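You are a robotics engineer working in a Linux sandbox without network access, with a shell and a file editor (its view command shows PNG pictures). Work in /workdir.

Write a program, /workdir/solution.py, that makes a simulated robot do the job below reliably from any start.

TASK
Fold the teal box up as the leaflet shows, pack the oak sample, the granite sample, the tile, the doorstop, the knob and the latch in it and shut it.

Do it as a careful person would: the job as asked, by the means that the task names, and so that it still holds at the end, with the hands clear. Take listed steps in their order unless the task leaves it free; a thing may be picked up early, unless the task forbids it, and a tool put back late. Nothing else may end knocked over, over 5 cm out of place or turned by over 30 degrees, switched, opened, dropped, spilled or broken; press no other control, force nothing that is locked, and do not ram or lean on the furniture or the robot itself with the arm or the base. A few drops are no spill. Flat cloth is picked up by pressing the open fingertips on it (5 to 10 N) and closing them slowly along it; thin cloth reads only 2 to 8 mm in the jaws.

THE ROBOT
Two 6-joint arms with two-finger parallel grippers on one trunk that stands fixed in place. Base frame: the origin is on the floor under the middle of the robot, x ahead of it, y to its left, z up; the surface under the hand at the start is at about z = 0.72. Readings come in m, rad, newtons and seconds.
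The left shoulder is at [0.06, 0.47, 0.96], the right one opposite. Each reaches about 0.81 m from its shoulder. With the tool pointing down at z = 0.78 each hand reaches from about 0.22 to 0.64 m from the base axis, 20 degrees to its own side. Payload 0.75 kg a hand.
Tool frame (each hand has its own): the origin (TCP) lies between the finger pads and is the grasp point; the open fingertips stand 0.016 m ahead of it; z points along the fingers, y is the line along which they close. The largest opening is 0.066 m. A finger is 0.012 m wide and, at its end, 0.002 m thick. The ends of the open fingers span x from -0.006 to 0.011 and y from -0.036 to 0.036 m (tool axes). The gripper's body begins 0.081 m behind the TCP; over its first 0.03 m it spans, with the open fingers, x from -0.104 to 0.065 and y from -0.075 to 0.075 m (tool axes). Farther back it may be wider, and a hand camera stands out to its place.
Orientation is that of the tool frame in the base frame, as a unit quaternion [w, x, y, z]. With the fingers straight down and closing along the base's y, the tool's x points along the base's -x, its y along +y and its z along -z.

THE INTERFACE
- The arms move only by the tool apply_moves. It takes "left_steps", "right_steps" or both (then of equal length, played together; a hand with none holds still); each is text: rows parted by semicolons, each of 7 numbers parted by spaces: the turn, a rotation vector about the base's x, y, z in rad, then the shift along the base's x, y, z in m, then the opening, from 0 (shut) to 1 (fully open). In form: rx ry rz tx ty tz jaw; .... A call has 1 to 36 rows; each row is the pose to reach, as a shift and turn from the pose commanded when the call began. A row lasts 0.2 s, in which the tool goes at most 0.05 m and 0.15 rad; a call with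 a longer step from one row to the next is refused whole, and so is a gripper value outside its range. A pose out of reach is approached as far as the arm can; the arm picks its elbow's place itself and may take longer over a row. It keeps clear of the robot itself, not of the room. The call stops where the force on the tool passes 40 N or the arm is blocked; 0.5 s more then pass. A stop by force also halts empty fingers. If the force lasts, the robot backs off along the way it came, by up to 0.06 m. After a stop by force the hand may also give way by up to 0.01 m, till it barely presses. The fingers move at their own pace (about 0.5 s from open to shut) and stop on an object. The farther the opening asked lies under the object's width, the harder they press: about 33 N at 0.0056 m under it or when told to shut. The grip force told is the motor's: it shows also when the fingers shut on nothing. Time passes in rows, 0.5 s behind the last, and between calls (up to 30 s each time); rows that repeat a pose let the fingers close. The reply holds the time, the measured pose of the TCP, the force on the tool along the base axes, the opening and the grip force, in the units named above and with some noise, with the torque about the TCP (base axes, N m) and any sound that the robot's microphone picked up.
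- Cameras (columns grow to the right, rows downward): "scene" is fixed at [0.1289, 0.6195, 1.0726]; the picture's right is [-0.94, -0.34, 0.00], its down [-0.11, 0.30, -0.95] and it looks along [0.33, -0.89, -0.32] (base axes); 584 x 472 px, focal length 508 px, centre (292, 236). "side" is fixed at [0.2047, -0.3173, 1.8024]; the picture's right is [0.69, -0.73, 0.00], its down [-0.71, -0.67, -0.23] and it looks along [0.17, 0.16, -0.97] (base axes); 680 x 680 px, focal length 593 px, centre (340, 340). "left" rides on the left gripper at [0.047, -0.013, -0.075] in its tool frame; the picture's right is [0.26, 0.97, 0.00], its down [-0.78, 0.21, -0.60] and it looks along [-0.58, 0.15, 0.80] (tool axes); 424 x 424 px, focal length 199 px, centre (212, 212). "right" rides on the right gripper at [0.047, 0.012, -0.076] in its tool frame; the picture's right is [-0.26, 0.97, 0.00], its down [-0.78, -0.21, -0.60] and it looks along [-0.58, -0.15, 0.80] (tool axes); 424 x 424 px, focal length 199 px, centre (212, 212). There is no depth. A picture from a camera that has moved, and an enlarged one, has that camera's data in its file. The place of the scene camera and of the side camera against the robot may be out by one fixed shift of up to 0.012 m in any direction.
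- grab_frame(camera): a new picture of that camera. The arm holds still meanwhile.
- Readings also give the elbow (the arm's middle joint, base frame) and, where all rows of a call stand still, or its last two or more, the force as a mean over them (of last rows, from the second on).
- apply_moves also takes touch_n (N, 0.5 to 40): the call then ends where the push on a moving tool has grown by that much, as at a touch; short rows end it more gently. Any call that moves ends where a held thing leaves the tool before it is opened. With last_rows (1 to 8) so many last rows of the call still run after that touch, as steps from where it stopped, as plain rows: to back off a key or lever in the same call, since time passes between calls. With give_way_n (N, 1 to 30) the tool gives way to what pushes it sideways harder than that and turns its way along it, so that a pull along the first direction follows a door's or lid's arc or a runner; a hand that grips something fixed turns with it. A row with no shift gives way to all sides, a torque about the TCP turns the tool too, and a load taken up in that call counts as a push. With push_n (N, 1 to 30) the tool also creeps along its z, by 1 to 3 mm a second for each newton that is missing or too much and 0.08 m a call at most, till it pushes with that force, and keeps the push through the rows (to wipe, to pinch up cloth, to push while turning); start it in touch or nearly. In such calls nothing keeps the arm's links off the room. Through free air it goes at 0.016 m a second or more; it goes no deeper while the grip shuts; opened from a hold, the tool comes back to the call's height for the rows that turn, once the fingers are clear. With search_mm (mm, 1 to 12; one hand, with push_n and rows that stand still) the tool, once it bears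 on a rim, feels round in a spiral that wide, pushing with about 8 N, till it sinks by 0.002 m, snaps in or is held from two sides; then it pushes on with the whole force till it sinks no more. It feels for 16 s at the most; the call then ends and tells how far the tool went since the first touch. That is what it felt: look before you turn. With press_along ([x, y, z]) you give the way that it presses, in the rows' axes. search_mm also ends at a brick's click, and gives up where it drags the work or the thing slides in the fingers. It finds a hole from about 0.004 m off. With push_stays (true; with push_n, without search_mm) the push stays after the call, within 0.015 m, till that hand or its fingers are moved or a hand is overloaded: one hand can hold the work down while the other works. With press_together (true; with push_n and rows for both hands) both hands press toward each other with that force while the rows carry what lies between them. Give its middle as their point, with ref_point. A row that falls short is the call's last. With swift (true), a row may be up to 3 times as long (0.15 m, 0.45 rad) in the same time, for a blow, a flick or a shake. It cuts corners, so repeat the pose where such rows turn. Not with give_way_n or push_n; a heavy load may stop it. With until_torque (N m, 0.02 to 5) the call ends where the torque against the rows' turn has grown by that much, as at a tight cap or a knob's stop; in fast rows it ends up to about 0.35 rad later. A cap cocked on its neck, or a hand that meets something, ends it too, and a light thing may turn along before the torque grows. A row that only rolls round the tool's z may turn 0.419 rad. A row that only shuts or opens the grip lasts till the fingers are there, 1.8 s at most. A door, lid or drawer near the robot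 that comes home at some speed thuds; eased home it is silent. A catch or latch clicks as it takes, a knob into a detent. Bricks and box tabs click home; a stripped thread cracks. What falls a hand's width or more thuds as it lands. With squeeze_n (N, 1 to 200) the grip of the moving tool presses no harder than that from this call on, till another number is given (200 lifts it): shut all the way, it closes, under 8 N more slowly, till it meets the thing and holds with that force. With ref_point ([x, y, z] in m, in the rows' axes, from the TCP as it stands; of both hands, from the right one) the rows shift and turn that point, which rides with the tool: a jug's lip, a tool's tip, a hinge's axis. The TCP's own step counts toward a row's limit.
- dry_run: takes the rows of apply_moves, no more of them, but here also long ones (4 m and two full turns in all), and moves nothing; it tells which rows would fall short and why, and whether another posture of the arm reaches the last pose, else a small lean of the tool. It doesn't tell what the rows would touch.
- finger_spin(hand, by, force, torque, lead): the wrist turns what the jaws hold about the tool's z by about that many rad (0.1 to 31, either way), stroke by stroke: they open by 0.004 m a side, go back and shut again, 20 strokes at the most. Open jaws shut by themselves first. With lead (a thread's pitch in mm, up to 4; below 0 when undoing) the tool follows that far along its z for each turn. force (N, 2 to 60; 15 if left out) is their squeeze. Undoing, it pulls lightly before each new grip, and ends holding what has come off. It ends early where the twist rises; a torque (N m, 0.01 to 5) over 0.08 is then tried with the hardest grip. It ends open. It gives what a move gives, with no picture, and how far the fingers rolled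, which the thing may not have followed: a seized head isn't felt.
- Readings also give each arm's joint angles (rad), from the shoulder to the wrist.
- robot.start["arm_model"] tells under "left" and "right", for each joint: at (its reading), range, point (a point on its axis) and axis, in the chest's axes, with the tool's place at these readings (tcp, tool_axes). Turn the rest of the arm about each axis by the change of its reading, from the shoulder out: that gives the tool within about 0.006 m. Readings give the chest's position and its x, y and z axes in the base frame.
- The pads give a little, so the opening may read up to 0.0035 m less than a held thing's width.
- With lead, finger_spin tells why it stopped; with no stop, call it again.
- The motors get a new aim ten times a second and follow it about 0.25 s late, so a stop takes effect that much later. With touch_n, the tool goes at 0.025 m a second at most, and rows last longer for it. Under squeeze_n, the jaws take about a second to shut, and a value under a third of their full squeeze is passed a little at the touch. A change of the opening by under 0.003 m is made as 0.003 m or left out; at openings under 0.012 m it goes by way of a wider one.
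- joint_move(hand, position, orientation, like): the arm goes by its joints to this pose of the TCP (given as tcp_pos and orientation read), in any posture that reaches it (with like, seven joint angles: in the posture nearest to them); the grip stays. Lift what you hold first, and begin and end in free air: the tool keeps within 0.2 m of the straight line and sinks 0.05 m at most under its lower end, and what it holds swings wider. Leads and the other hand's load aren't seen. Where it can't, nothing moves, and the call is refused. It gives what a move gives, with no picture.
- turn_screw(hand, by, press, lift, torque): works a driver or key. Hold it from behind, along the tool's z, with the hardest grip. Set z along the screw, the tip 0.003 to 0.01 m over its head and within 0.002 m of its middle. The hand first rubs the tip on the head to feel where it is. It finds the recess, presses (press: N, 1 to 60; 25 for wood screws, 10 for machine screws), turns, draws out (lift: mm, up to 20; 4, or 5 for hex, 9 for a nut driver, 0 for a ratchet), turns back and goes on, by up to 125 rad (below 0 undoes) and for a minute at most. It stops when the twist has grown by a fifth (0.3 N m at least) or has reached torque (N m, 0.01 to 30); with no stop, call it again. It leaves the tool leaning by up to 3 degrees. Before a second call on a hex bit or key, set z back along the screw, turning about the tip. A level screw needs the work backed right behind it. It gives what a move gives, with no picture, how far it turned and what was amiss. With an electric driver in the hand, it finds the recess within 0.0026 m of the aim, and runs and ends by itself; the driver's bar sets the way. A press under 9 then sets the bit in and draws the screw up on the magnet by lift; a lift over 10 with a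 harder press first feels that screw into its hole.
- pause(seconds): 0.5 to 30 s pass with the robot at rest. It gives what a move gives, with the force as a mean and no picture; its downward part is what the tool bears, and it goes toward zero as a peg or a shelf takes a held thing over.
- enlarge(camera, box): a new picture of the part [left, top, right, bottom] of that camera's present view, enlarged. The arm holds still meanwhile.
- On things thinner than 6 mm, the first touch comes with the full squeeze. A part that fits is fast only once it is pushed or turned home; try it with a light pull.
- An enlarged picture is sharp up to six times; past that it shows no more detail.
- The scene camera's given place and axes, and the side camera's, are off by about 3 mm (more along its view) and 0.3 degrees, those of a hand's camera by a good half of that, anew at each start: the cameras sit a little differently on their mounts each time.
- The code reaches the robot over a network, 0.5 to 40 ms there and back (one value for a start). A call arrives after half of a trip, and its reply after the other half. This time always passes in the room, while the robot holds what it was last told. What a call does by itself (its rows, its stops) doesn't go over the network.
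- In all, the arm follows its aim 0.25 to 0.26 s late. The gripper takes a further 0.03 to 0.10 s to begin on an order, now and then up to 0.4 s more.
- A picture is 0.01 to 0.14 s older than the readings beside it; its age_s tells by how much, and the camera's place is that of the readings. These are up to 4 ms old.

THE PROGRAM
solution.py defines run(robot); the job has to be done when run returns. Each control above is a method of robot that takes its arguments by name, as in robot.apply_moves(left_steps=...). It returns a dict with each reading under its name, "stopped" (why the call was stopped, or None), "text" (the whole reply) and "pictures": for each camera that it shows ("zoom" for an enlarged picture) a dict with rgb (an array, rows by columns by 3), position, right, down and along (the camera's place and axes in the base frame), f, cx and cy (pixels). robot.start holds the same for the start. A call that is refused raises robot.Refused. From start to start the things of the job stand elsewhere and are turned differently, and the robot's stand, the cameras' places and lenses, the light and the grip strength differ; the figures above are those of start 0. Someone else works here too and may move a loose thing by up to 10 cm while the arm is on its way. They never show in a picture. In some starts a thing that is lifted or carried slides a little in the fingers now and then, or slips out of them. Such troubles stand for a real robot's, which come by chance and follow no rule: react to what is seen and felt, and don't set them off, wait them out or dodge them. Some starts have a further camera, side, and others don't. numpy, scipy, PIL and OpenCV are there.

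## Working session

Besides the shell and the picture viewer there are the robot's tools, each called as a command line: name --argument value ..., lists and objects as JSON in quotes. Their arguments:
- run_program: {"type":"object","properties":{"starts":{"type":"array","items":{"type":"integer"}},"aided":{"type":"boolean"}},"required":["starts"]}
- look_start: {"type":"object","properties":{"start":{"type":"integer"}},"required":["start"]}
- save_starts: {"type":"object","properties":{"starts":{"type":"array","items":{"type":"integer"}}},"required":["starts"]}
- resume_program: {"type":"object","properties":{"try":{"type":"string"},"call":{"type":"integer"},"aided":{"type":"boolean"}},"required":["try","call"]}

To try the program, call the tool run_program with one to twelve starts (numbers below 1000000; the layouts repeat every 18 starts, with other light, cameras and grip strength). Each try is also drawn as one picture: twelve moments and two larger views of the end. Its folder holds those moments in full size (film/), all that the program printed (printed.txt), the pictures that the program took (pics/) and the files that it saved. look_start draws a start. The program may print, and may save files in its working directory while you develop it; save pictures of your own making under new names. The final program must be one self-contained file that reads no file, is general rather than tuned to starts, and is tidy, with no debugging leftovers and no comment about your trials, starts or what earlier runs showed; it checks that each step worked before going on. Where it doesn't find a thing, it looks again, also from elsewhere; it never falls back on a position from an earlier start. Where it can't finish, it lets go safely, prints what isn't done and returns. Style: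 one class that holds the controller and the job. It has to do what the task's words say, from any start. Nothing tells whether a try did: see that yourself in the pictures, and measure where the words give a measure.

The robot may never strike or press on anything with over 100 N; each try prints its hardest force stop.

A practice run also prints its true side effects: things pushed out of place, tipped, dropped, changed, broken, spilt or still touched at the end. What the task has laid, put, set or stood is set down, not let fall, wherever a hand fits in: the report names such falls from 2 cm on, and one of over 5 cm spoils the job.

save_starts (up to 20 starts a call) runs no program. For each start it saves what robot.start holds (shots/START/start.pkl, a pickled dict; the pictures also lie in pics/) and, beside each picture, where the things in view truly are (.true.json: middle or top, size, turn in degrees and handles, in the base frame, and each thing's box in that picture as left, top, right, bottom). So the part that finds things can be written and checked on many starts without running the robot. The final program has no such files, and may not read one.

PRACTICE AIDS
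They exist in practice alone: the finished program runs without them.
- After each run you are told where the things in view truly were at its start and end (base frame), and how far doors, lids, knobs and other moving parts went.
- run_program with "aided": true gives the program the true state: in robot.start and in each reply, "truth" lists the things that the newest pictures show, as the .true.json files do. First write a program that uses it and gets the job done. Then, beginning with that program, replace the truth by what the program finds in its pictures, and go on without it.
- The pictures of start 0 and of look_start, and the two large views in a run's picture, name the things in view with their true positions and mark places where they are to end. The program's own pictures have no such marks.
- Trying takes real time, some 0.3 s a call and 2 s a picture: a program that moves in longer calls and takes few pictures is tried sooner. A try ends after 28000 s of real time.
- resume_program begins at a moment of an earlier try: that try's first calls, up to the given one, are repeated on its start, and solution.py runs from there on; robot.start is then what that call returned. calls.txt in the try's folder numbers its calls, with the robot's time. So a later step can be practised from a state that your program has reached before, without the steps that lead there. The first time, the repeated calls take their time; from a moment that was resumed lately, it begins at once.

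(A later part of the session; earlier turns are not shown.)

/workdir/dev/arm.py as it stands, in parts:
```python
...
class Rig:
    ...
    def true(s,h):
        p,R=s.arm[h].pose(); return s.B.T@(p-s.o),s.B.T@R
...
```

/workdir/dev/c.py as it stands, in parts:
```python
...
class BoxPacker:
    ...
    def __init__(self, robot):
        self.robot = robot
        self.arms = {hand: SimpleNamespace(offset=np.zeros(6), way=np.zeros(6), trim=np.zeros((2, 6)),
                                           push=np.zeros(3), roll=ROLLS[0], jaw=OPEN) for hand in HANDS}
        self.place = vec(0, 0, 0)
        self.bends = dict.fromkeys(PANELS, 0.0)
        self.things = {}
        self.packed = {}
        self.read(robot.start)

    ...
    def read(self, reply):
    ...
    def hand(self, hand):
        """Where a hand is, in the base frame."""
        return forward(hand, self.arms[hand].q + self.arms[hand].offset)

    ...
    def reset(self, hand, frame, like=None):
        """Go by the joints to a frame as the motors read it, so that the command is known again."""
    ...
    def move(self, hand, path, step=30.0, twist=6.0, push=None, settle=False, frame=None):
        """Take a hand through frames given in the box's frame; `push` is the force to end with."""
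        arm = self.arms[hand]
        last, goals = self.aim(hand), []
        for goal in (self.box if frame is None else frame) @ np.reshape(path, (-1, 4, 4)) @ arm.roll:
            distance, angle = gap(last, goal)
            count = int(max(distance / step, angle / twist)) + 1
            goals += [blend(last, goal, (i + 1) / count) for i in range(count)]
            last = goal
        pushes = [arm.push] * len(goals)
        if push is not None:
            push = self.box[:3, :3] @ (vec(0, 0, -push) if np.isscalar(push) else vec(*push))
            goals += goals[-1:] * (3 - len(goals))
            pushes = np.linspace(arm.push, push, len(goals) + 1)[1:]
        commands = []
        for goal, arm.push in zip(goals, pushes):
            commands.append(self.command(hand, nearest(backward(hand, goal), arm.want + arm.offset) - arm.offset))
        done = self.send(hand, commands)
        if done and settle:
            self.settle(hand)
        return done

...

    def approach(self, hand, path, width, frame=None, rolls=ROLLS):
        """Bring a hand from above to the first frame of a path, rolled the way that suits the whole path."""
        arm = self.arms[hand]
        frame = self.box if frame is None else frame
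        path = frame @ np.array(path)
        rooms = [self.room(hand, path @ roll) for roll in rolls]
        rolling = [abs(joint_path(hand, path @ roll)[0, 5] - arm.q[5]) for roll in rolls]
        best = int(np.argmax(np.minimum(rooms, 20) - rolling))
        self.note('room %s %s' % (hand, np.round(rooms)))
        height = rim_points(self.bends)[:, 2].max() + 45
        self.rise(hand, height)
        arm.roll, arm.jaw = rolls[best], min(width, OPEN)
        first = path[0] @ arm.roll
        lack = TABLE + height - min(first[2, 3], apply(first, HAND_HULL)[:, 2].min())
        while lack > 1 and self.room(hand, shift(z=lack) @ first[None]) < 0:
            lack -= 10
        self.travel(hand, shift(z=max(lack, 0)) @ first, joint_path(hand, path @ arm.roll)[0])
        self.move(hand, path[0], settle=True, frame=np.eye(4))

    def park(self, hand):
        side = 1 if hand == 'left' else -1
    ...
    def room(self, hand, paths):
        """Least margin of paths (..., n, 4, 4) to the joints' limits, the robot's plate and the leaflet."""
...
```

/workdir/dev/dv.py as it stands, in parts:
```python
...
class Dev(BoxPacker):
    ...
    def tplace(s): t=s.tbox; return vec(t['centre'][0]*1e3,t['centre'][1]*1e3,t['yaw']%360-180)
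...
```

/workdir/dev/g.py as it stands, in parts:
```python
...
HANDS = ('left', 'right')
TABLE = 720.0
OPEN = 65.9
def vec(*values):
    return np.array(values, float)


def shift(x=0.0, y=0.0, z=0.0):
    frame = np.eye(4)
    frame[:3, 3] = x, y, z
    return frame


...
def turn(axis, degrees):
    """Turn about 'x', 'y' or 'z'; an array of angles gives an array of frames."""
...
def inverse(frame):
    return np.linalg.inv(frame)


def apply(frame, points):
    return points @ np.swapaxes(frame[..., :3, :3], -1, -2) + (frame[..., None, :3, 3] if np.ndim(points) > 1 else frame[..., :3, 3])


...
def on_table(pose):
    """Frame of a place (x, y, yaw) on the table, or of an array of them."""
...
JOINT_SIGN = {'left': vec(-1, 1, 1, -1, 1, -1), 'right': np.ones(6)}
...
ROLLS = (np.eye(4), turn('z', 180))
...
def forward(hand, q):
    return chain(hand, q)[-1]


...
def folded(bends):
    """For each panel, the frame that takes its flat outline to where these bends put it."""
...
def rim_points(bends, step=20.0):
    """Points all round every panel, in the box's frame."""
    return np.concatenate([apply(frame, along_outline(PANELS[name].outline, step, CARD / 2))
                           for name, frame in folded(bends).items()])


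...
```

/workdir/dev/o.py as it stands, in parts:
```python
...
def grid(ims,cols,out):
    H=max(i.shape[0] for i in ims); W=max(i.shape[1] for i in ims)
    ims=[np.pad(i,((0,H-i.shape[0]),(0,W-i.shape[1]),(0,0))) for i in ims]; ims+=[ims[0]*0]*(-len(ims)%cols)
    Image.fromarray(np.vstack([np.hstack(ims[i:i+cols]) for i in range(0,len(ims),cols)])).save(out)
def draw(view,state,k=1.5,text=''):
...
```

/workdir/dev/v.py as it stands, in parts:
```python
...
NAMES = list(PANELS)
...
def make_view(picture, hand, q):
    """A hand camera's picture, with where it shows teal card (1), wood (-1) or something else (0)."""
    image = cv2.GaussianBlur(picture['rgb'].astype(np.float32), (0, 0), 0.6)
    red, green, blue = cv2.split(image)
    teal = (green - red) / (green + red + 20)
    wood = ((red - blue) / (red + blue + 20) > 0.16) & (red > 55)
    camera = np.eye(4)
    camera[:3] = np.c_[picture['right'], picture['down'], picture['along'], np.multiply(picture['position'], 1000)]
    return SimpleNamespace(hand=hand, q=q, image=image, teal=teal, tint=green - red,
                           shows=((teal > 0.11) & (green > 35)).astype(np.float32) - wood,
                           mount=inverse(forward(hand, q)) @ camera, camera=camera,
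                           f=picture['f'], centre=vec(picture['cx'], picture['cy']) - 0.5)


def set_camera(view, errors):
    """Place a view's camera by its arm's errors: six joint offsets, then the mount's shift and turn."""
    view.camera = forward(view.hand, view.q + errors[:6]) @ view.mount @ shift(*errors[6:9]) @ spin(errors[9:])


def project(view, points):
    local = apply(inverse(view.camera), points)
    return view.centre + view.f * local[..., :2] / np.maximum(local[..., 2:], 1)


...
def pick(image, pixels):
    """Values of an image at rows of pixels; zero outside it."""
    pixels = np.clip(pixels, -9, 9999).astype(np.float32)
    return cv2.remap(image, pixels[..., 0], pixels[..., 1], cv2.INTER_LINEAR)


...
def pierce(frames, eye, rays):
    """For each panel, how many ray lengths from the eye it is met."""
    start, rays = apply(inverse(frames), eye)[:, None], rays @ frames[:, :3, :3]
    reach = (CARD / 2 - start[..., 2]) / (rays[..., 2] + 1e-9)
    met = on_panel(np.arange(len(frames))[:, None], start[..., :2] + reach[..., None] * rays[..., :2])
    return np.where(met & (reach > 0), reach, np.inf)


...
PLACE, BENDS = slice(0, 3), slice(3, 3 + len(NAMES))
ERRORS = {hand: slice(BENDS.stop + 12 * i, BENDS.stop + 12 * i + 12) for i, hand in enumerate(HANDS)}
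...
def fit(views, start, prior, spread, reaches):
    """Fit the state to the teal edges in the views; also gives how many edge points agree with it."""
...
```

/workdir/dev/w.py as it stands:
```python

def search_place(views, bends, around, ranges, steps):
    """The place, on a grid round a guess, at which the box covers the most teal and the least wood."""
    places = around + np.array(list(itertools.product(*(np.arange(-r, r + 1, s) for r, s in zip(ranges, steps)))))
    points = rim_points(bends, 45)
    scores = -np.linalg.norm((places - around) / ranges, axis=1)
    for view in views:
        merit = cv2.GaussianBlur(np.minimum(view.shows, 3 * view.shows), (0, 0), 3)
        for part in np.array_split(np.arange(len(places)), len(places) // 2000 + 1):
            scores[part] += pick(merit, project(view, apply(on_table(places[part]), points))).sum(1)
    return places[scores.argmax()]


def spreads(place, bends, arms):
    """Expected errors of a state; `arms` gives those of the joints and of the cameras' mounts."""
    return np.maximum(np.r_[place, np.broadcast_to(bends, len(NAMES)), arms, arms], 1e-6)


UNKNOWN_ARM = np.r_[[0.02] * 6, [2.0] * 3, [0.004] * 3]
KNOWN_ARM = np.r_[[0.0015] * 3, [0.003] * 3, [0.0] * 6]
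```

View /workdir/v/a.png

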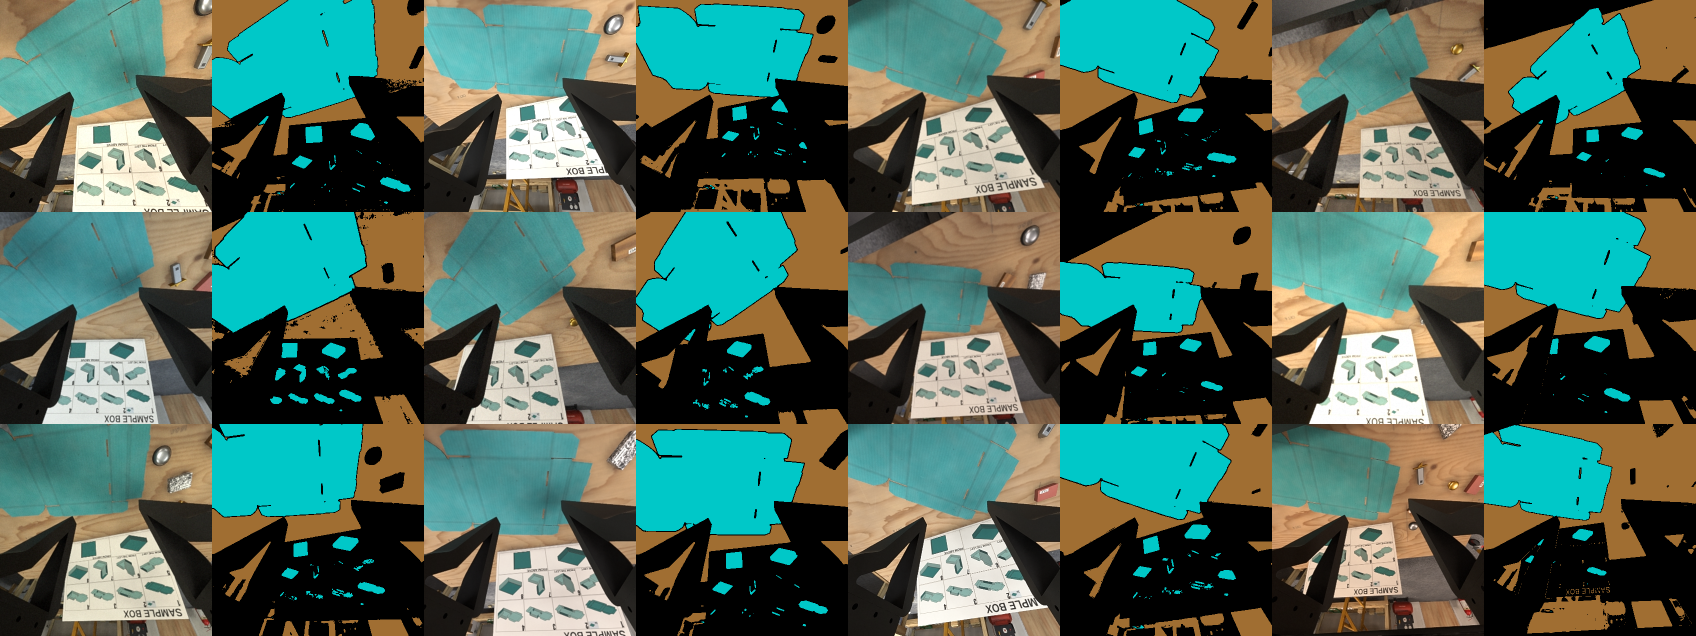

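```bash
cd /workdir/dev; python3 - <<'EOF'
s=open('w.py').read()
a=s.index('def search_place'); b=s.index('def spreads')
s=s[:a]+'''def grid_of(*ranges):
    return np.array(list(itertools.product(*ranges)), float)


TABLE_GRID = grid_of(range(-450, 451, 15), range(-750, 451, 15), [0])


def search_place(views, bends, around, ranges, steps):
    """The place, on a grid round a guess, at which the box covers the most teal and the least wood."""
    places = around + grid_of(*(np.arange(-r, r + 1, s) for r, s in zip(ranges, steps)))
    scores = -np.linalg.norm((places - around) / ranges, axis=1)
    for view in views:
        eye = apply(inverse(on_table(around)), view.camera[:3, 3])
        reach = pierce(np.array(list(folded(bends).values())), eye, TABLE_GRID - eye).min(0)
        met = np.isfinite(reach)
        points = eye + reach[met, None] * (TABLE_GRID[met] - eye)
        merit = cv2.GaussianBlur(view.shows, (0, 0), 2)
        for part in np.array_split(np.arange(len(places)), len(places) // 500 + 1):
            scores[part] += pick(merit, project(view, apply(on_table(places[part]), points))).sum(1)
    return places[scores.argmax()]


'''+s[b:]
s=s.replace("[2.0] * 3, [0.004] * 3","2.0, 2.0, 3.5, [0.003] * 3")
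open('w.py','w').write(s)
s=open('v.py').read(); s=s.replace("> 0.16) & (red > 55)","> 0.13) & (red > 55)"); open('v.py','w').write(s)
EOF
cat > t3.py <<'EOF'
exec(open('/workdir/dev/o.py').read())
for st in list(range(36))+[1000,5003]:
    s0=pickle.load(open(f'/workdir/shots/{st}/start.pkl','rb')); hand='right'
    v=make_view(s0['pictures'][hand],hand,np.delete(s0[hand+'_joint angles'],2)*JOINT_SIGN[hand])
    t=[x for f in glob.glob(f'/workdir/shots/{st}/pics/*.true.json') for x in (lambda j:j if isinstance(j,list) else j['things'])(json.load(open(f))) if x['name']=='teal box'][0]
    tp=vec(t['centre'][0]*1e3,t['centre'][1]*1e3,t['yaw']%360-180)
    t0=time.time(); state=np.zeros(ERRORS['right'].stop)
    state[PLACE]=search_place([v],{},vec(400,-200,0),(200,300,80),(25,25,8)); p0=state[PLACE].copy()
    state,r=fit([v],state,state,spreads((100,100,30),0,UNKNOWN_ARM),(25,15,8,5,3,2)); print(st,p0-tp,state[PLACE]-tp,(abs(r)<1).sum(),len(r),round(time.time()-t0,1),end=' | ' if st%2==0 else '\n')
EOF
python3 t3.py; python3 t2.py | tail -7
```

```text
0 [21. -5.  4.] [0.9 8.5 1.8] 261 264 0.3 | 1 [-16.  29.   1.] [ 6.9 -7.7 -0.3] 309 311 0.3
2 [ 21. -19.   6.] [6.9 0.4 2.6] 202 202 0.3 | 3 [ 8. 17. -6.] [-9.1  2.4 -1.9] 269 271 0.3
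4 [-10.   6.  -4.] [-7.4  4.6 -4.2] 174 174 0.3 | 5 [ 10. -19.   3.] [5.9 2.  1.1] 154 158 0.3
6 [ 3.  6. -2.] [-0.1 -1.6 -0.9] 272 276 0.3 | 7 [29.  7.  1.] [-12.6   9.7   1.1] 216 217 0.3
8 [-17. -15.  -5.] [ 6.8  0.9 -2.3] 186 189 0.3 | 9 [-9. 28.  3.] [-0.6 -4.8  3. ] 247 247 0.3
10 [18. -8.  7.] [ 2.5 18.7  4. ] 231 232 0.3 | 11 [10. 26. -3.] [-8.6 -0.1 -2.6] 169 171 0.3
12 [-14. -24.   1.] [18.1 10.3  2.2] 203 204 0.3 | 13 [-1. 15. -1.] [-6.7  2.3 -2.5] 182 183 0.3
14 [ -9. -19.  -1.] [ 4.  -0.4 -0.7] 234 235 0.3 | 15 [15. -8.  1.] [3.6 2.1 1.8] 151 151 0.3
16 [-21.  31.   1.] [ 5.5 -5.6 -0.3] 268 272 0.3 | 17 [-19.   9.   2.] [-1.4 -7.2 -1.4] 237 242 0.3
18 [21. -5.  4.] [1.7 6.  1.7] 251 253 0.3 | 19 [-16.  29.   1.] [ 4.2 -7.3 -0.4] 293 294 0.3
20 [ 21. -19.   6.] [6.4 0.3 2.4] 177 178 0.3 | 21 [ 8. 17. -6.] [-17.1  -0.5  -2.1] 254 256 0.3
22 [-10.   6.  -4.] [-4.6 -5.1 -4. ] 247 247 0.3 | 23 [ 10. -19.   3.] [5.9 1.4 0.8] 247 248 0.3
24 [ 3.  6. -2.] [ 1.  -5.8 -1.1] 187 187 0.3 | 25 [29.  7.  1.] [-6.2 10.   0.8] 280 281 0.3
26 [-17. -16.  -5.] [ 6.6 -2.1 -2.5] 195 195 0.3 | 27 [-9. 28.  3.] [0.5 0.5 2.8] 244 246 0.3
28 [18. -7.  7.] [ 1.  15.6  4.1] 215 217 0.3 | 29 [10. 26. -3.] [-4.7  0.6 -2.3] 202 202 0.3
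30 [ 11. -24.   9.] [21.3  8.8  2.1] 208 210 0.3 | 31 [-1. 15. -1.] [-6.1  4.1 -2.4] 166 168 0.3
32 [ -9. -19.  -1.] [ 1.3  1.7 -0.6] 222 223 0.3 | 33 [15. -8.  1.] [-0.8  6.8  1.7] 200 201 0.3
34 [-21.  31.   1.] [ 3.  -4.7 -0.2] 187 190 0.3 | 35 [-19.   9.  -6.] [-1.4 -4.3 -1.3] 194 195 0.3
1000 [18. -7.  7.] [ 0.2 13.4  3.9] 219 220 0.3 | 5003 [-19.   9.   2.] [-2.8 -7.  -1.5] 229 230 0.3
truth [0.447, -0.156, 0.721] -170.0 24 ['l', 'r', 'r', 'r', 'r', 'r', 'r', 'r', 'r', 'r', 'r', 'r', 'r', 'r', 'r', 'r', 'r', 'r', 'l', 'l', 'l', 'l', 'l', 'l']
[ 440. -140.    6.] 0.4155235290527344
[ 446.5 -161.4    8.9]
[ 447.7 -158.1    9.6] 3132 0.34 1.0544495582580566
left [ -4.3   8.8  -5.6  14.  -10.1   5.3] [-2.5  4.5  2. ] [1.  2.6 2.5]
right [  5.2   1.2  -4.1 -26.7   5.   -6.3] [ 2.8 -0.6  1.8] [-1.6 -0.4 -0.9]
l 46 [-0.5 -0.2  0.1]; r 188 [ 0.1 -0.2  0.1]; r 184 [ 0.2 -0.3  0. ]; r 107 [ 0.  -0.  -0.1]; r 70 [ 0.2  0.1 -0.2]; r 169 [-0.   0.3  0. ]; r 113 [-0.1  0.2  0.2]; r 133 [ 0.1  0.3 -0.2]; r 97 [ 0.2 -0.1 -0. ]; r 140 [-0.   0.2  0.1]; r 177 [-0.   0.3  0.5]; r 87 [ 0.1 -0.4  0. ]; r 85 [-0.1 -0.1 -0. ]; r 80 [0.2 0.1 0.2]; r 81 [ 0.1 -0.1 -0. ]; r 78 [ 0.2 -0.1 -0.1]; r 80 [-0.2 -0.1 -0.1]; r 168 [ 0.1 -0.1 -0.1]; l 73 [-0.7  0.2  1.5]; l 229 [-0.2 -0.3  0.2]; l 173 [-0.   0.2  0. ]; l 199 [ 0.1  0.2 -0. ]; l 121 [-0.2 -0.3 -0.2]; l 244 [0.  0.4 0.2]; 
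```

```bash
cd /workdir/dev
cat > l.py <<'EOF'

    # ------------------------------------------------------------ looking
    def state(self):
        return np.r_[self.place, [self.bends[name] for name in NAMES], self.arms['left'].errors, self.arms['right'].errors]

    def view(self, hand):
        picture = self.read(self.robot.grab_frame(camera=hand))['pictures'][hand]
        view = make_view(picture, hand, self.arms[hand].q)
        set_camera(view, self.arms[hand].errors)
        return view

    def point_at(self, hand, tips, target, across, rolls=ROLLS):
        """Hold an open hand at `tips`, pointing at a target; its picture's width lies along the heading `across`."""
        along = (target - tips) / np.linalg.norm(target - tips)
        side = np.cross(turn('z', across)[:3, 0], along)
        side /= np.linalg.norm(side)
        frame = shift(*tips)
        frame[:3, :3] = np.c_[side, np.cross(along, side), along]
        if max(self.room(hand, frame[None] @ roll) for roll in rolls) < 3:
            return False
        self.approach(hand, [frame], OPEN, np.eye(4), rolls, settle=False)
        return True

    def calibrate(self, hand, views):
        """Learn an arm's errors from pictures of the flat blank, taken in many postures."""
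        side = 1 if hand == 'left' else -1
        outline = apply(self.box, rim_points(self.bends))
        for i, (x, y, height, lean_x, lean_y) in enumerate(CALIBRATION_SPOTS):
            tips = vec(x, side * y, TABLE + height)
            ahead = tips + height * vec(lean_x, -side * lean_y, -1)
            target = outline[np.linalg.norm(outline - ahead, axis=1).argmin()]
            target[2] = min(target[2], tips[2] - 0.7 * np.linalg.norm((target - tips)[:2]))
            if self.point_at(hand, tips, target, 90 * (i % 2), ROLLS[i // 2 % 2:][:1]) \
                    or self.point_at(hand, tips, target, 90 * (i % 2)):
                views.append(self.view(hand))
        prior = np.r_[self.place, np.zeros(len(self.state()) - 3)]
        state, offsets = fit(views, self.state(), prior, spreads((50, 50, 20), 0, UNKNOWN_ARM), (30, 20, 12, 8, 5, 3, 2, 2))
        self.place = state[PLACE]
        for name, arm in self.arms.items():
            arm.errors = state[ERRORS[name]]
            arm.offset = arm.errors[:6]
        return offsets

    def find_blank(self):
        view = self.view('right')
        self.place = search_place([view], self.bends, vec(400, -200, 0), (200, 300, 80), (25, 25, 8))
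        state, offsets = fit([view], self.state(), self.state(), spreads((100, 100, 30), 0, UNKNOWN_ARM), (25, 15, 8, 5, 3))
        self.place, self.arms['right'].errors = state[PLACE], state[ERRORS['right']]
        return [view]
EOF
cat >> w.py <<'EOF'
# Fingertips' x, sideways distance and height, and how the hand leans ahead and inward.
CALIBRATION_SPOTS = ((340, 220, 330, 0, 0), (440, 100, 220, -0.5, 0.5), (300, 30, 200, 0.6, 0), (450, 330, 200, 0, -0.6),
                     (290, 380, 200, 0.6, 0.3), (400, 150, 130, 0, 0.7), (330, 0, 150, -0.3, -0.6), (470, 200, 260, -0.8, 0))
EOF
python3 - <<'EOF'
s=open('c.py').read()
s=s.replace("SimpleNamespace(offset=np.zeros(6), way","SimpleNamespace(errors=np.zeros(12), offset=np.zeros(6), way")
s=s.replace("def approach(self, hand, path, width, frame=None, rolls=ROLLS):","def approach(self, hand, path, width, frame=None, rolls=ROLLS, settle=True):")
s=s.replace("""        self.move(hand, path[0], settle=True, frame=np.eye(4))

    def park""","""        if settle or lack > 0:
            self.move(hand, path[0], settle=settle, frame=np.eye(4))

    def park""")
open('c.py','w').write(s)
EOF
cat > e30.py <<'EOF'
class X(Dev):
    log=[]
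    def view(s,hand):
        v=super().view(hand); s.log.append((hand,s.arms[hand].q,s.reply['pictures'][hand])); return v
def run(robot):
    b=X(robot); b.leaflet=on_table((540,-80,0)); b.table_edge=200
    for h in HANDS: b.reset(h,shift(z=15)@forward(h,b.arms[h].q)); b.arms[h].jaw=OPEN
    views=b.find_blank()
    b.park('left'); r=b.calibrate('right',views); n=len(views)
    b.point_at('right',vec(330,-150,1050),vec(400,-50,720),90); b.view('right')
    b.park('right'); r=b.calibrate('left',views)
    print(n,len(views),len(r),np.sqrt(np.mean(np.minimum(r**2,1))).round(2),b.place-b.tplace())
    for a,c in((330,300),(380,450),(430,600)):
        b.point_at('left',vec(a,150,1050),vec(c,130,720),90); b.view('left')
    b.read(robot.grab_frame(camera='side'))
    pickle.dump(dict(log=b.log,state=b.state(),tt=b.tt,tplace=b.tplace()),open('log.pkl','wb'))
EOF
sed -i 's/self.box\[:3, :3\] @ (vec(0, 0, -push)/self.box[:3, :3] @ (vec(0, 0, -push)/' c.py
./mk g.py v.py w.py c.py l.py j.py p.py dv.py e30.py; cat fake.py | head -40
```

```text
"""runs solution.py on a kinematic stand-in, to catch plain errors before a real run"""
import sys,pickle,numpy as np,time
exec(open('/workdir/solution.py').read())
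class Fake:
    Refused=RuntimeError
    def __init__(s,st=6):
        s.start=pickle.load(open(f'/workdir/shots/{st}/start.pkl','rb')); s.r=dict(s.start); s.n=0
        s.start['truth']=[dict(name='teal box',centre=[.447,-.156,.7215],yaw=-170,tilt=0)]
        s.T={h:forward(h,np.delete(s.r[h+'_joint angles'],2)*JOINT_SIGN[h])@inverse(TIPS) for h in HANDS}; s.r['stopped']=None; s.r['text']=''
    def set(s,h,T):
        q=nearest(backward(h,T@TIPS),np.delete(s.r[h+'_joint angles'],2)*JOINT_SIGN[h]); s.r[h+'_joint angles']=np.insert(q*JOINT_SIGN[h],2,0); s.T[h]=T
        if (q<JOINT_LOW).any() or (q>JOINT_HIGH).any(): print('LIMIT',h,q.round(2).tolist())
    def apply_moves(s,**k):
        s.n+=1
        for h in HANDS:
            if h+'_steps' in k:
                T0=s.T[h]
                for row in k[h+'_steps'].split(';'):
                    v=np.array(row.split(),float); T=spin(v[:3])@T0; T[:3,3]=T0[:3,3]+v[3:6]*1e3; s.set(h,T); s.r[h+'_width']=max(v[6]*.0659,.002)
        return dict(s.r)
    def joint_move(s,hand,position,orientation,like):
        T=np.eye(4); T[:3,:3]=Rotation.from_quat(np.roll(orientation,-1)).as_matrix(); T[:3,3]=np.array(position)*1e3; s.r[hand+'_joint angles']=like; s.set(hand,T); return dict(s.r)
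    def pause(s,**k): return dict(s.r)
    grab_frame=enlarge=pause
```

run_program --starts '[6,17]' --aided true

```text
start 6: the program ran to its end; ended at 98 s after 51 calls; force stops 0; side effects: none; picture: runs/044_start6/film.png
truly, at the start (base frame, m): teal box middle [0.447, -0.156, 0.721], turned -170.0 degrees; oak sample middle [0.268, 0.173, 0.729], turned -67.0 degrees; teal box inside top [0.447, -0.158, 0.723], turned -170.0 degrees; granite sample middle [0.565, 0.218, 0.729], turned -100.0 degrees; tile middle [0.437, 0.289, 0.729], turned 39.0 degrees; doorstop middle [0.36, 0.123, 0.731], turned -65.0 degrees; knob middle [0.588, 0.107, 0.731], turned -72.0 degrees; latch middle [0.464, 0.148, 0.73], turned 172.0 degrees; teal box right front ear middle [0.306, -0.051, 0.721], turned to -0.0 degrees (shut 90.0, open 0.0); teal box right side middle [0.327, -0.177, 0.721], turned to 0.0 degrees (shut 90.0, open 0.0); teal box front wall middle [0.425, -0.032, 0.721], turned to -0.0 degrees (shut 90.0, open 0.0); teal box wall top middle [0.421, -0.004, 0.721], turned to -0.0 degrees (shut 90.0, open 0.0); teal box inner wall middle [0.416, 0.023, 0.721], turned to 0.0 degrees (shut 90.0, open 0.0); teal box right back ear middle [0.349, -0.301, 0.721], turned to 0.0 degrees (shut 90.0, open 0.0); teal box back wall middle [0.468, -0.281, 0.721], turned to -0.0 degrees (shut 90.0, open 0.0); teal box left front ear middle [0.544, -0.01, 0.721], turned to -0.0 degrees (shut 90.0, open 0.0)
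truly, at the end (base frame, m): teal box middle [0.447, -0.156, 0.721], turned -170.0 degrees; oak sample middle [0.268, 0.173, 0.729], turned -67.0 degrees; teal box inside top [0.447, -0.158, 0.723], turned -170.0 degrees; granite sample middle [0.565, 0.218, 0.729], turned -100.0 degrees; tile middle [0.437, 0.289, 0.729], turned 39.0 degrees; doorstop middle [0.36, 0.123, 0.731], turned -65.0 degrees; knob middle [0.588, 0.107, 0.731], turned -72.0 degrees; latch middle [0.464, 0.148, 0.73], turned 172.0 degrees; teal box right lid wing middle [0.38, -0.422, 0.721], turned to 0.0 degrees (shut 90.0, open 0.0); teal box right back ear middle [0.349, -0.301, 0.721], turned to 0.0 degrees (shut 90.0, open 0.0); teal box inner wall middle [0.416, 0.023, 0.721], turned to 0.0 degrees (shut 90.0, open 0.0); teal box lid middle [0.489, -0.4, 0.721], turned to 0.0 degrees (shut 90.0, open 0.0); teal box wall top middle [0.421, -0.004, 0.721], turned to -0.0 degrees (shut 90.0, open 0.0); teal box back wall middle [0.468, -0.281, 0.721], turned to -0.0 degrees (shut 90.0, open 0.0); teal box front wall middle [0.425, -0.032, 0.721], turned to -0.0 degrees (shut 90.0, open 0.0); teal box lid flap middle [0.509, -0.515, 0.721], turned to 0.0 degrees (shut 90.0, open 0.0)
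truly, parts that move: teal box right front ear turns from 90 (shut) to 0 (open) degrees: -0 at the start, -0 to -0 on the way, -0 at the end; teal box right side turns from 90 (shut) to 0 (open) degrees: 0 at the start, 0 to 0 on the way, 0 at the end; teal box front wall turns from 90 (shut) to 0 (open) degrees: -0 at the start, -0 to -0 on the way, -0 at the end; teal box wall top turns from 90 (shut) to 0 (open) degrees: -0 at the start, -0 to -0 on the way, -0 at the end; teal box inner wall turns from 90 (shut) to 0 (open) degrees: 0 at the start, 0 to 0 on the way, 0 at the end; teal box right back ear turns from 90 (shut) to 0 (open) degrees: 0 at the start, 0 to 0 on the way, 0 at the end; teal box back wall turns from 90 (shut) to 0 (open) degrees: -0 at the start, -0 to -0 on the way, -0 at the end; teal box left front ear turns from 90 (shut) to 0 (open) degrees: -0 at the start, -0 to -0 on the way, -0 at the end
7 15 3292 0.42 [-1.1  0.9 -0.1]

start 17: the program ran to its end; ended at 127 s after 55 calls; force stops 0; side effects: none; picture: runs/044_start17/film.png
truly, at the start (base frame, m): teal box middle [0.519, -0.284, 0.721], turned 178.0 degrees; oak sample middle [0.415, -0.027, 0.729], turned 165.0 degrees; teal box inside top [0.519, -0.286, 0.723], turned 178.0 degrees; granite sample middle [0.42, 0.156, 0.729], turned -56.0 degrees; tile middle [0.591, 0.223, 0.729], turned 135.0 degrees; doorstop middle [0.422, 0.05, 0.731], turned 51.0 degrees; knob middle [0.64, 0.118, 0.731], turned 144.0 degrees; latch middle [0.532, 0.132, 0.73], turned -165.0 degrees; teal box right front ear middle [0.403, -0.151, 0.721], turned to -0.0 degrees (shut 90.0, open 0.0); teal box right side middle [0.398, -0.279, 0.721], turned to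 0.0 degrees (shut 90.0, open 0.0); teal box front wall middle [0.524, -0.158, 0.721], turned to 0.0 degrees (shut 90.0, open 0.0); teal box wall top middle [0.525, -0.13, 0.721], turned to 0.0 degrees (shut 90.0, open 0.0); teal box inner wall middle [0.526, -0.102, 0.721], turned to 0.0 degrees (shut 90.0, open 0.0); teal box right back ear middle [0.393, -0.404, 0.722], turned to 0.0 degrees (shut 90.0, open 0.0); teal box left front ear middle [0.645, -0.162, 0.722], turned to 0.0 degrees (shut 90.0, open 0.0); teal box back wall middle [0.514, -0.41, 0.721], turned to -0.0 degrees (shut 90.0, open 0.0)
truly, at the end (base frame, m): teal box middle [0.519, -0.284, 0.721], turned 178.0 degrees; oak sample middle [0.415, -0.027, 0.729], turned 165.0 degrees; teal box inside top [0.519, -0.286, 0.723], turned 178.0 degrees; granite sample middle [0.42, 0.156, 0.729], turned -56.0 degrees; tile middle [0.591, 0.223, 0.729], turned 135.0 degrees; doorstop middle [0.422, 0.05, 0.731], turned 51.0 degrees; knob middle [0.64, 0.118, 0.731], turned 144.0 degrees; latch middle [0.532, 0.132, 0.73], turned -165.0 degrees; teal box right back ear middle [0.393, -0.404, 0.722], turned to 0.0 degrees (shut 90.0, open 0.0); teal box right lid wing middle [0.397, -0.53, 0.721], turned to 0.0 degrees (shut 90.0, open 0.0); teal box right side middle [0.398, -0.279, 0.721], turned to 0.0 degrees (shut 90.0, open 0.0); teal box back wall middle [0.514, -0.41, 0.721], turned to -0.0 degrees (shut 90.0, open 0.0); teal box lid middle [0.508, -0.531, 0.721], turned to -0.0 degrees (shut 90.0, open 0.0); teal box right front ear middle [0.403, -0.151, 0.721], turned to -0.0 degrees (shut 90.0, open 0.0); teal box lid flap middle [0.504, -0.647, 0.721], turned to 0.0 degrees (shut 90.0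, open 0.0); teal box inner wall middle [0.526, -0.102, 0.721], turned to 0.0 degrees (shut 90.0, open 0.0)
truly, parts that move: teal box right front ear turns from 90 (shut) to 0 (open) degrees: -0 at the start, -0 to -0 on the way, -0 at the end; teal box right side turns from 90 (shut) to 0 (open) degrees: 0 at the start, 0 to 0 on the way, 0 at the end; teal box front wall turns from 90 (shut) to 0 (open) degrees: 0 at the start, 0 to 0 on the way, 0 at the end; teal box wall top turns from 90 (shut) to 0 (open) degrees: 0 at the start, 0 to 0 on the way, 0 at the end; teal box inner wall turns from 90 (shut) to 0 (open) degrees: 0 at the start, 0 to 0 on the way, 0 at the end; teal box right back ear turns from 90 (shut) to 0 (open) degrees: 0 at the start, 0 to 0 on the way, 0 at the end; teal box left front ear turns from 90 (shut) to 0 (open) degrees: 0 at the start, 0 to 0 on the way, 0 at the end; teal box back wall turns from 90 (shut) to 0 (open) degrees: -0 at the start, -0 to -0 on the way, -0 at the end
8 16 3073 0.38 [-3.2  0.4 -0.6]
```

```bash
cd /workdir/dev; cat > t4.py <<'EOF'
exec(open('/workdir/dev/o.py').read())
for st in(6,17):
    D=pickle.load(open(f'/workdir/runs/044_start{st}/log.pkl','rb')); S=D['state']
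    views=[make_view(p,h,q) for h,q,p in D['log']]
    for h in HANDS: print(h,S[ERRORS[h]][:6]*1e3,S[ERRORS[h]][6:9],S[ERRORS[h]][9:]*1e3)
    for v in views:
        s2,r=fit([v],S,S,spreads((0,0,0),0,KNOWN_ARM*3),(3,2,2)); e=ERRORS[v.hand]
        a,b=forward(v.hand,v.q+S[e][:6]),forward(v.hand,v.q+s2[e][:6]); print(v.hand[0],len(r),(b-a)[:3,3],end='; ')
    print()
grid([cv2.resize(draw(v,S,1),(340,340),interpolation=cv2.INTER_AREA) for v in views],5,'/workdir/v/a.png')
EOF
python3 t4.py
```

```text
left [-5.4  4.9 -0.9 14.2 -6.1  0.8] [ 0.8  1.4 -6.1] [-3.9  0.5  0.5]
right [ 13.3   2.9  -4.6 -26.2   4.1  -1.9] [-0.8  0.5  3.9] [-1.6  1.5  1.2]
r 273 [ 0.4  0.  -0.3]; r 200 [-0.   0.2 -0.1]; r 205 [ 0.3 -0.4  0.1]; r 120 [ 0.7 -0.2  0.1]; r 87 [-0.3  0.2  0.3]; r 183 [ 0.2  0.2 -0.2]; r 145 [-0.2 -0.1  0.2]; r 231 [ 0.1  0.8 -0.8]; l 345 [-0.3 -0.2  0.6]; l 199 [0.2 0.2 1.5]; l 342 [-0.4 -0.1 -0.2]; l 374 [-0.8 -1.4  0.8]; l 322 [ 0.2 -0.2  0.7]; l 244 [-0.3  0.3  0.8]; l 83 [-0.1  0.   0.1]; l 204 [-0.3 -0.9  0.1]; l 111 [-1.4 -1.4 -0.1]; l 213 [-1.4 -0.3  0.4]; l 219 [-1.8 -0.3  0.3]; 
left [ 12.3  -1.5   3.5 -46.3  -3.  -36.8] [-0.   1.3 -7.9] [-2.7  0.2 -0.7]
right [  7.9  -0.    4.2 -33.3   9.8  -4.5] [ 1.7  1.1 -0.5] [ 0.2  0.1 -0.3]
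r 238 [-0.7  0.4  0. ]; r 195 [-0.4  0.3  0.4]; r 127 [-0.   0.2 -0.2]; r 87 [-0.  -0.  -0.4]; r 116 [ 0.  -0.   0.7]; r 185 [0.  0.5 0.1]; r 122 [-0.1 -0.5 -0.1]; r 157 [ 0.1  0.4 -1. ]; r 83 [-0.2  0.2 -0.2]; l 280 [ 0.2 -0.2 -0. ]; l 279 [-0.1  0.2  0.2]; l 96 [ 0.1 -0.1  0.1]; l 318 [-0.1  0.1  0.4]; l 285 [ 0.  -0.3  0.4]; l 241 [-0.5 -0.5 -0. ]; l 80 [ 0.1  0.3 -0.2]; l 275 [-0.   0.   0.1]; l 55 [ 0.3  0.4 -0.1]; l 72 [0.6 0.4 0.1]; l 40 [0.7 0.3 0.5]; 
```

View /workdir/v/a.png

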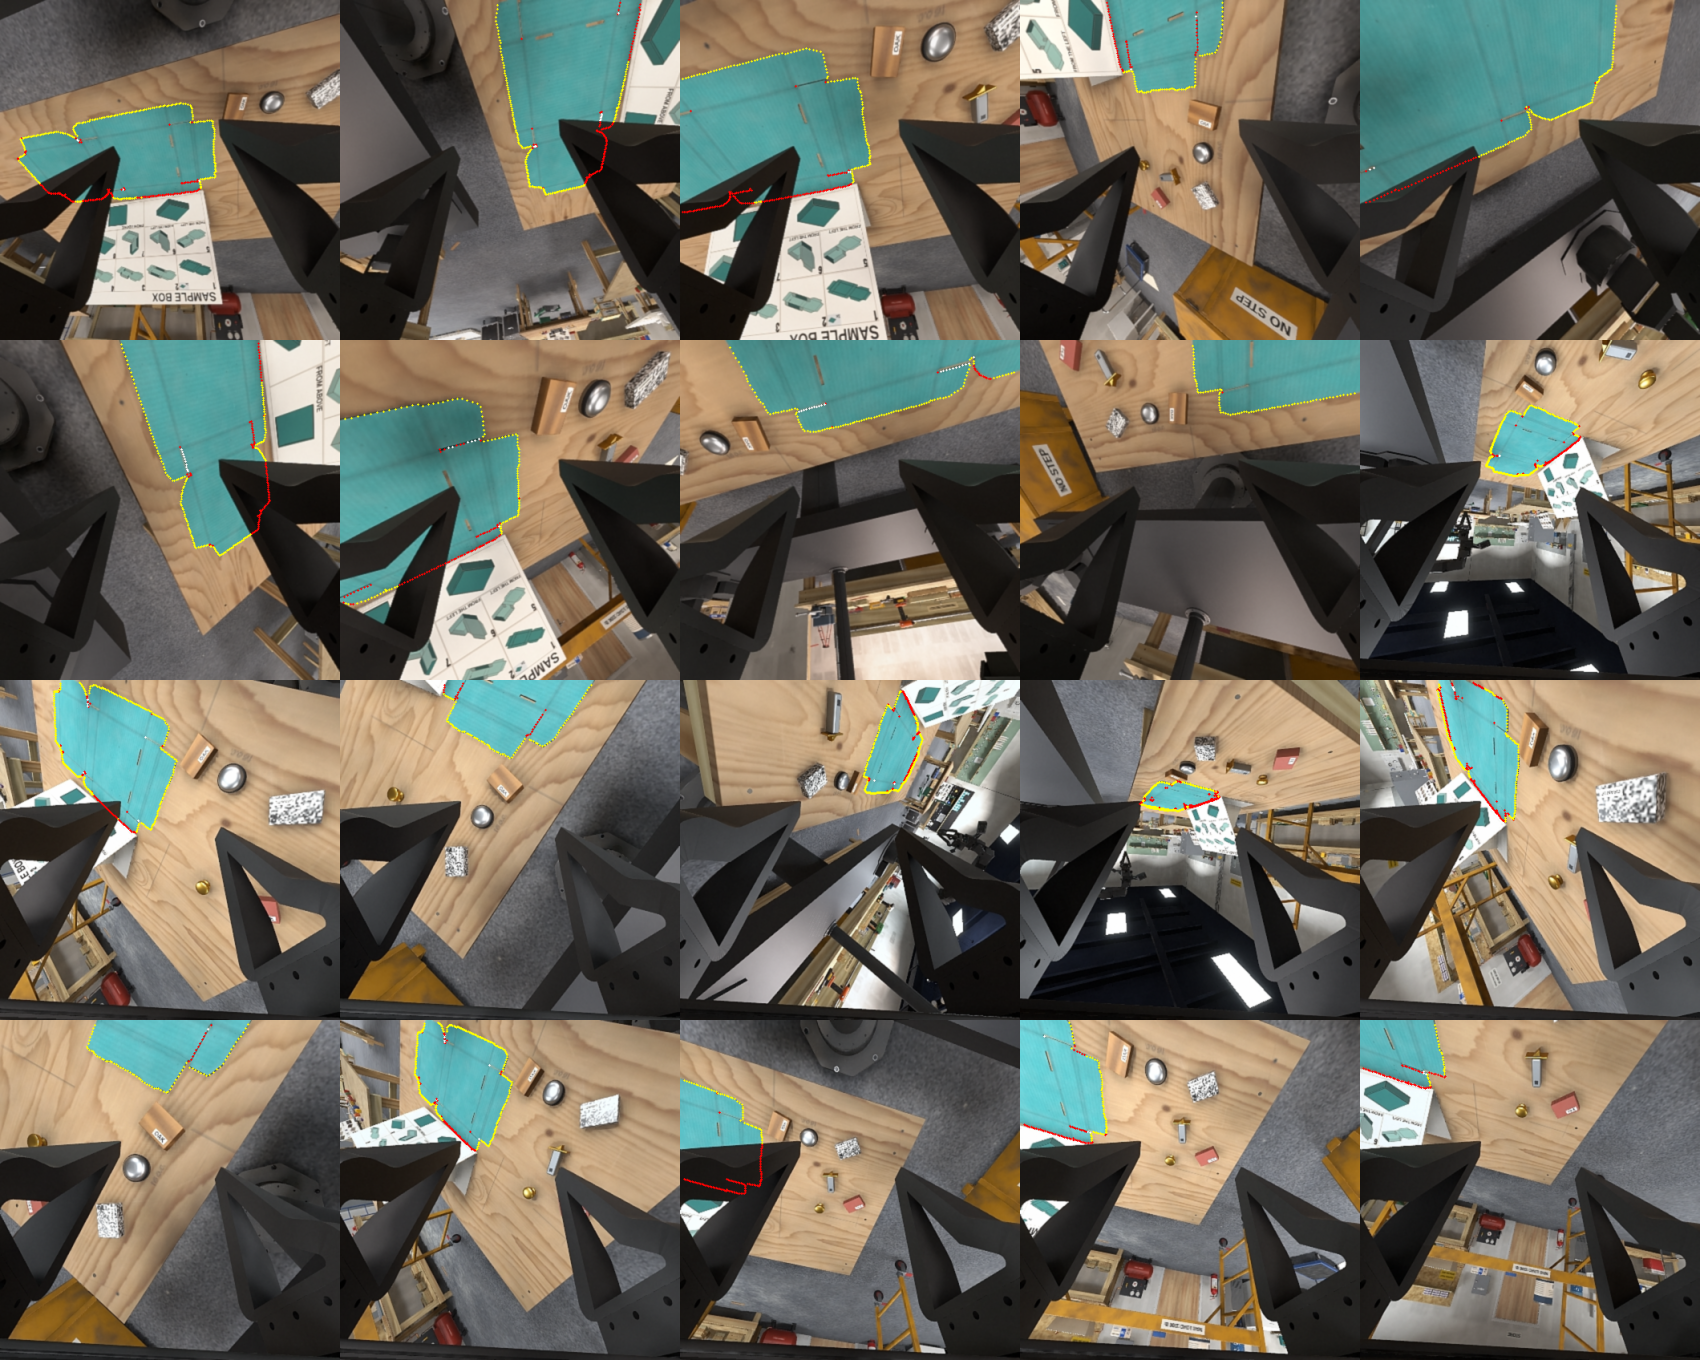

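```bash
cd /workdir/dev; cat > t5.py <<'EOF'
exec(open('/workdir/dev/o.py').read())
ims=[]
for hand in HANDS:
  for st in(6,17):
    D=pickle.load(open(f'/workdir/runs/044_start{st}/log.pkl','rb')); S=D['state']
    L=[(h,q,p) for h,q,p in D['log'] if h==hand]; im=np.median([p['rgb'] for h,q,p in L],0).astype('u1')
    v=make_view(L[0][2],hand,L[0][1]); k=6; x0,y0=(125,135)
    im=cv2.resize(np.clip(im[y0:y0+75,x0:x0+180]*1.6,0,255).astype('u1'),None,fx=4.7,fy=4.7,interpolation=cv2.INTER_CUBIC); k=4.7
    P=np.array([(x,s*y,z) for s in(-1,1) for x,y,z in[(-7,33,0),(7,33,0),(7,35,0),(-7,35,0)]],float)
    for col,e in(((255,0,0),np.zeros(12)),((0,255,0),np.r_[np.zeros(6),S[ERRORS[hand]][6:]])):
        set_camera(v,e); uv=project(v,apply(forward(hand,v.q),P))
        for u in uv: cv2.circle(im,tuple(np.round((u-(x0,y0)+.5)*k-.5).astype(int)),2,col,-1)
    cv2.putText(im,f'{hand} {st}',(3,14),0,.5,(255,255,0),1); ims.append(im)
grid(ims,2,'/workdir/v/a.png')
EOF
python3 t5.py
```

```text
(no output)
```

View /workdir/v/a.png

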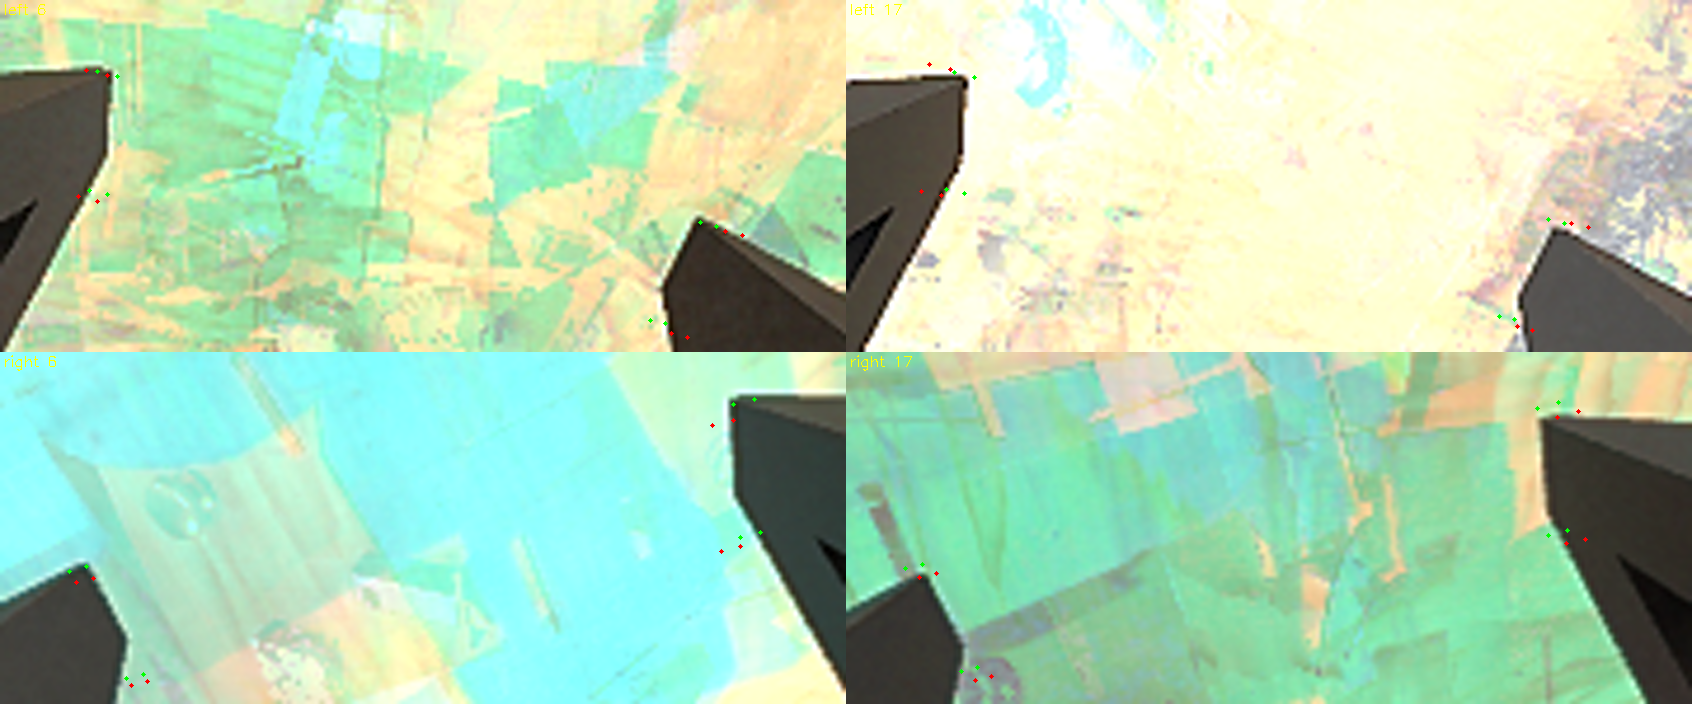

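```bash
cd /workdir/dev; cat >> w.py <<'EOF'
FINGER_CORNERS = np.array([(7.0, -33.0, 0.0), (7.0, 33.0, 0.0)])


def mount_shift(views):
    """How far a hand camera sits from where it is said to, told by the corners of the open fingertips."""
    view = views[0]
    grey = np.percentile([other.image.sum(2) for other in views], 70, axis=0).astype(np.float32)
    corners = apply(inverse(view.mount), FINGER_CORNERS)
    rows, offsets = [], []
    window = grid_of(np.arange(-18, 18, 0.25), np.arange(-18, 18, 0.25))
    for corner, inward in zip(corners, (1, -1)):
        pixels = view.centre + view.f * corner[:2] / corner[2] + window
        levels = pick(grey, pixels[None])[0]
        dark = levels < np.percentile(levels, [3, 70]).mean()
        found = pixels[dark][(pixels[dark] @ vec(inward * 0.7 - 0.25 * np.sign(view.mount[1, 3]), -1)).argmax()]
        across = np.c_[np.eye(2), -(found - view.centre) / view.f]
        rows.append(across)
        offsets.append(across @ corner)
    found, misfit = np.linalg.lstsq(np.concatenate(rows), np.concatenate(offsets))[:2]
    return found, np.sqrt(misfit[0])
EOF
cat > t6.py <<'EOF'
exec(open('/workdir/dev/o.py').read())
for hand in HANDS:
    R=[]
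    for st in list(range(36))+[1000,5003]:
        s0=pickle.load(open(f'/workdir/shots/{st}/start.pkl','rb'))
        v=make_view(s0['pictures'][hand],hand,np.delete(s0[hand+'_joint angles'],2)*JOINT_SIGN[hand])
        f,m=mount_shift([v]); R.append(np.r_[f,m,v.mount[:3,:3]@f,v.mount[:3,3]+v.mount[:3,:3]@f,v.mount[:3,3]])
    R=np.array(R); ok=R[:,3]<1; print(hand,ok.sum(),'mean',R[ok].mean(0),'\n sd',R[ok].std(0)); print(R[[6,17,24,35],:4].ravel())
    for st in(6,17):
        D=pickle.load(open(f'/workdir/runs/044_start{st}/log.pkl','rb')); S=D['state']
        print(st,mount_shift([make_view(p,h,q) for h,q,p in D['log'] if h==hand]),S[ERRORS[hand]][6:9])
EOF
python3 t6.py
```

```text
left 23 mean [  0.2   0.7  -3.1   0.2   1.3  -0.1  -2.8  46.6 -12.7 -92.6  45.3 -12.6 -89.7] 
 sd [1.4 2.3 8.  0.1 3.2 1.8 7.6 3.3 1.7 7.6 0.4 0.4 0.3]
[ -3.5   2.1 -21.4   3.5   0.3   0.3  -4.8   0.4  -0.9   2.7   1.6   0.1   1.2  -1.4  -1.8   0.1]
6 (array([ 1.4,  2.1, -5.2]), np.float64(0.009112221212658107)) [ 0.8  1.4 -6.1]
17 (array([ 0.2,  0.5, -4.9]), np.float64(0.4548856719179463)) [-0.   1.3 -7.9]
right 35 mean [ -0.2  -0.5  -0.4   0.2   0.7  -0.   -0.1  45.7  12.4 -90.4  45.1  12.4 -90.3] 
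 sd [1.1 1.1 2.  0.1 1.5 1.2 1.7 1.4 1.  1.6 0.5 0.5 0.4]
[-0.2  0.8  4.1  0.3 -0.1  1.7  7.7  5.2  2.2 -0.5  1.3  0.1 -0.7  0.1  0.4  0.3]
6 (array([-0.5,  1.1,  3.9]), np.float64(0.22775699093805668)) [-0.8  0.5  3.9]
17 (array([ 1.3, -0.2, -0.1]), np.float64(0.03491064604938561)) [ 1.7  1.1 -0.5]
```

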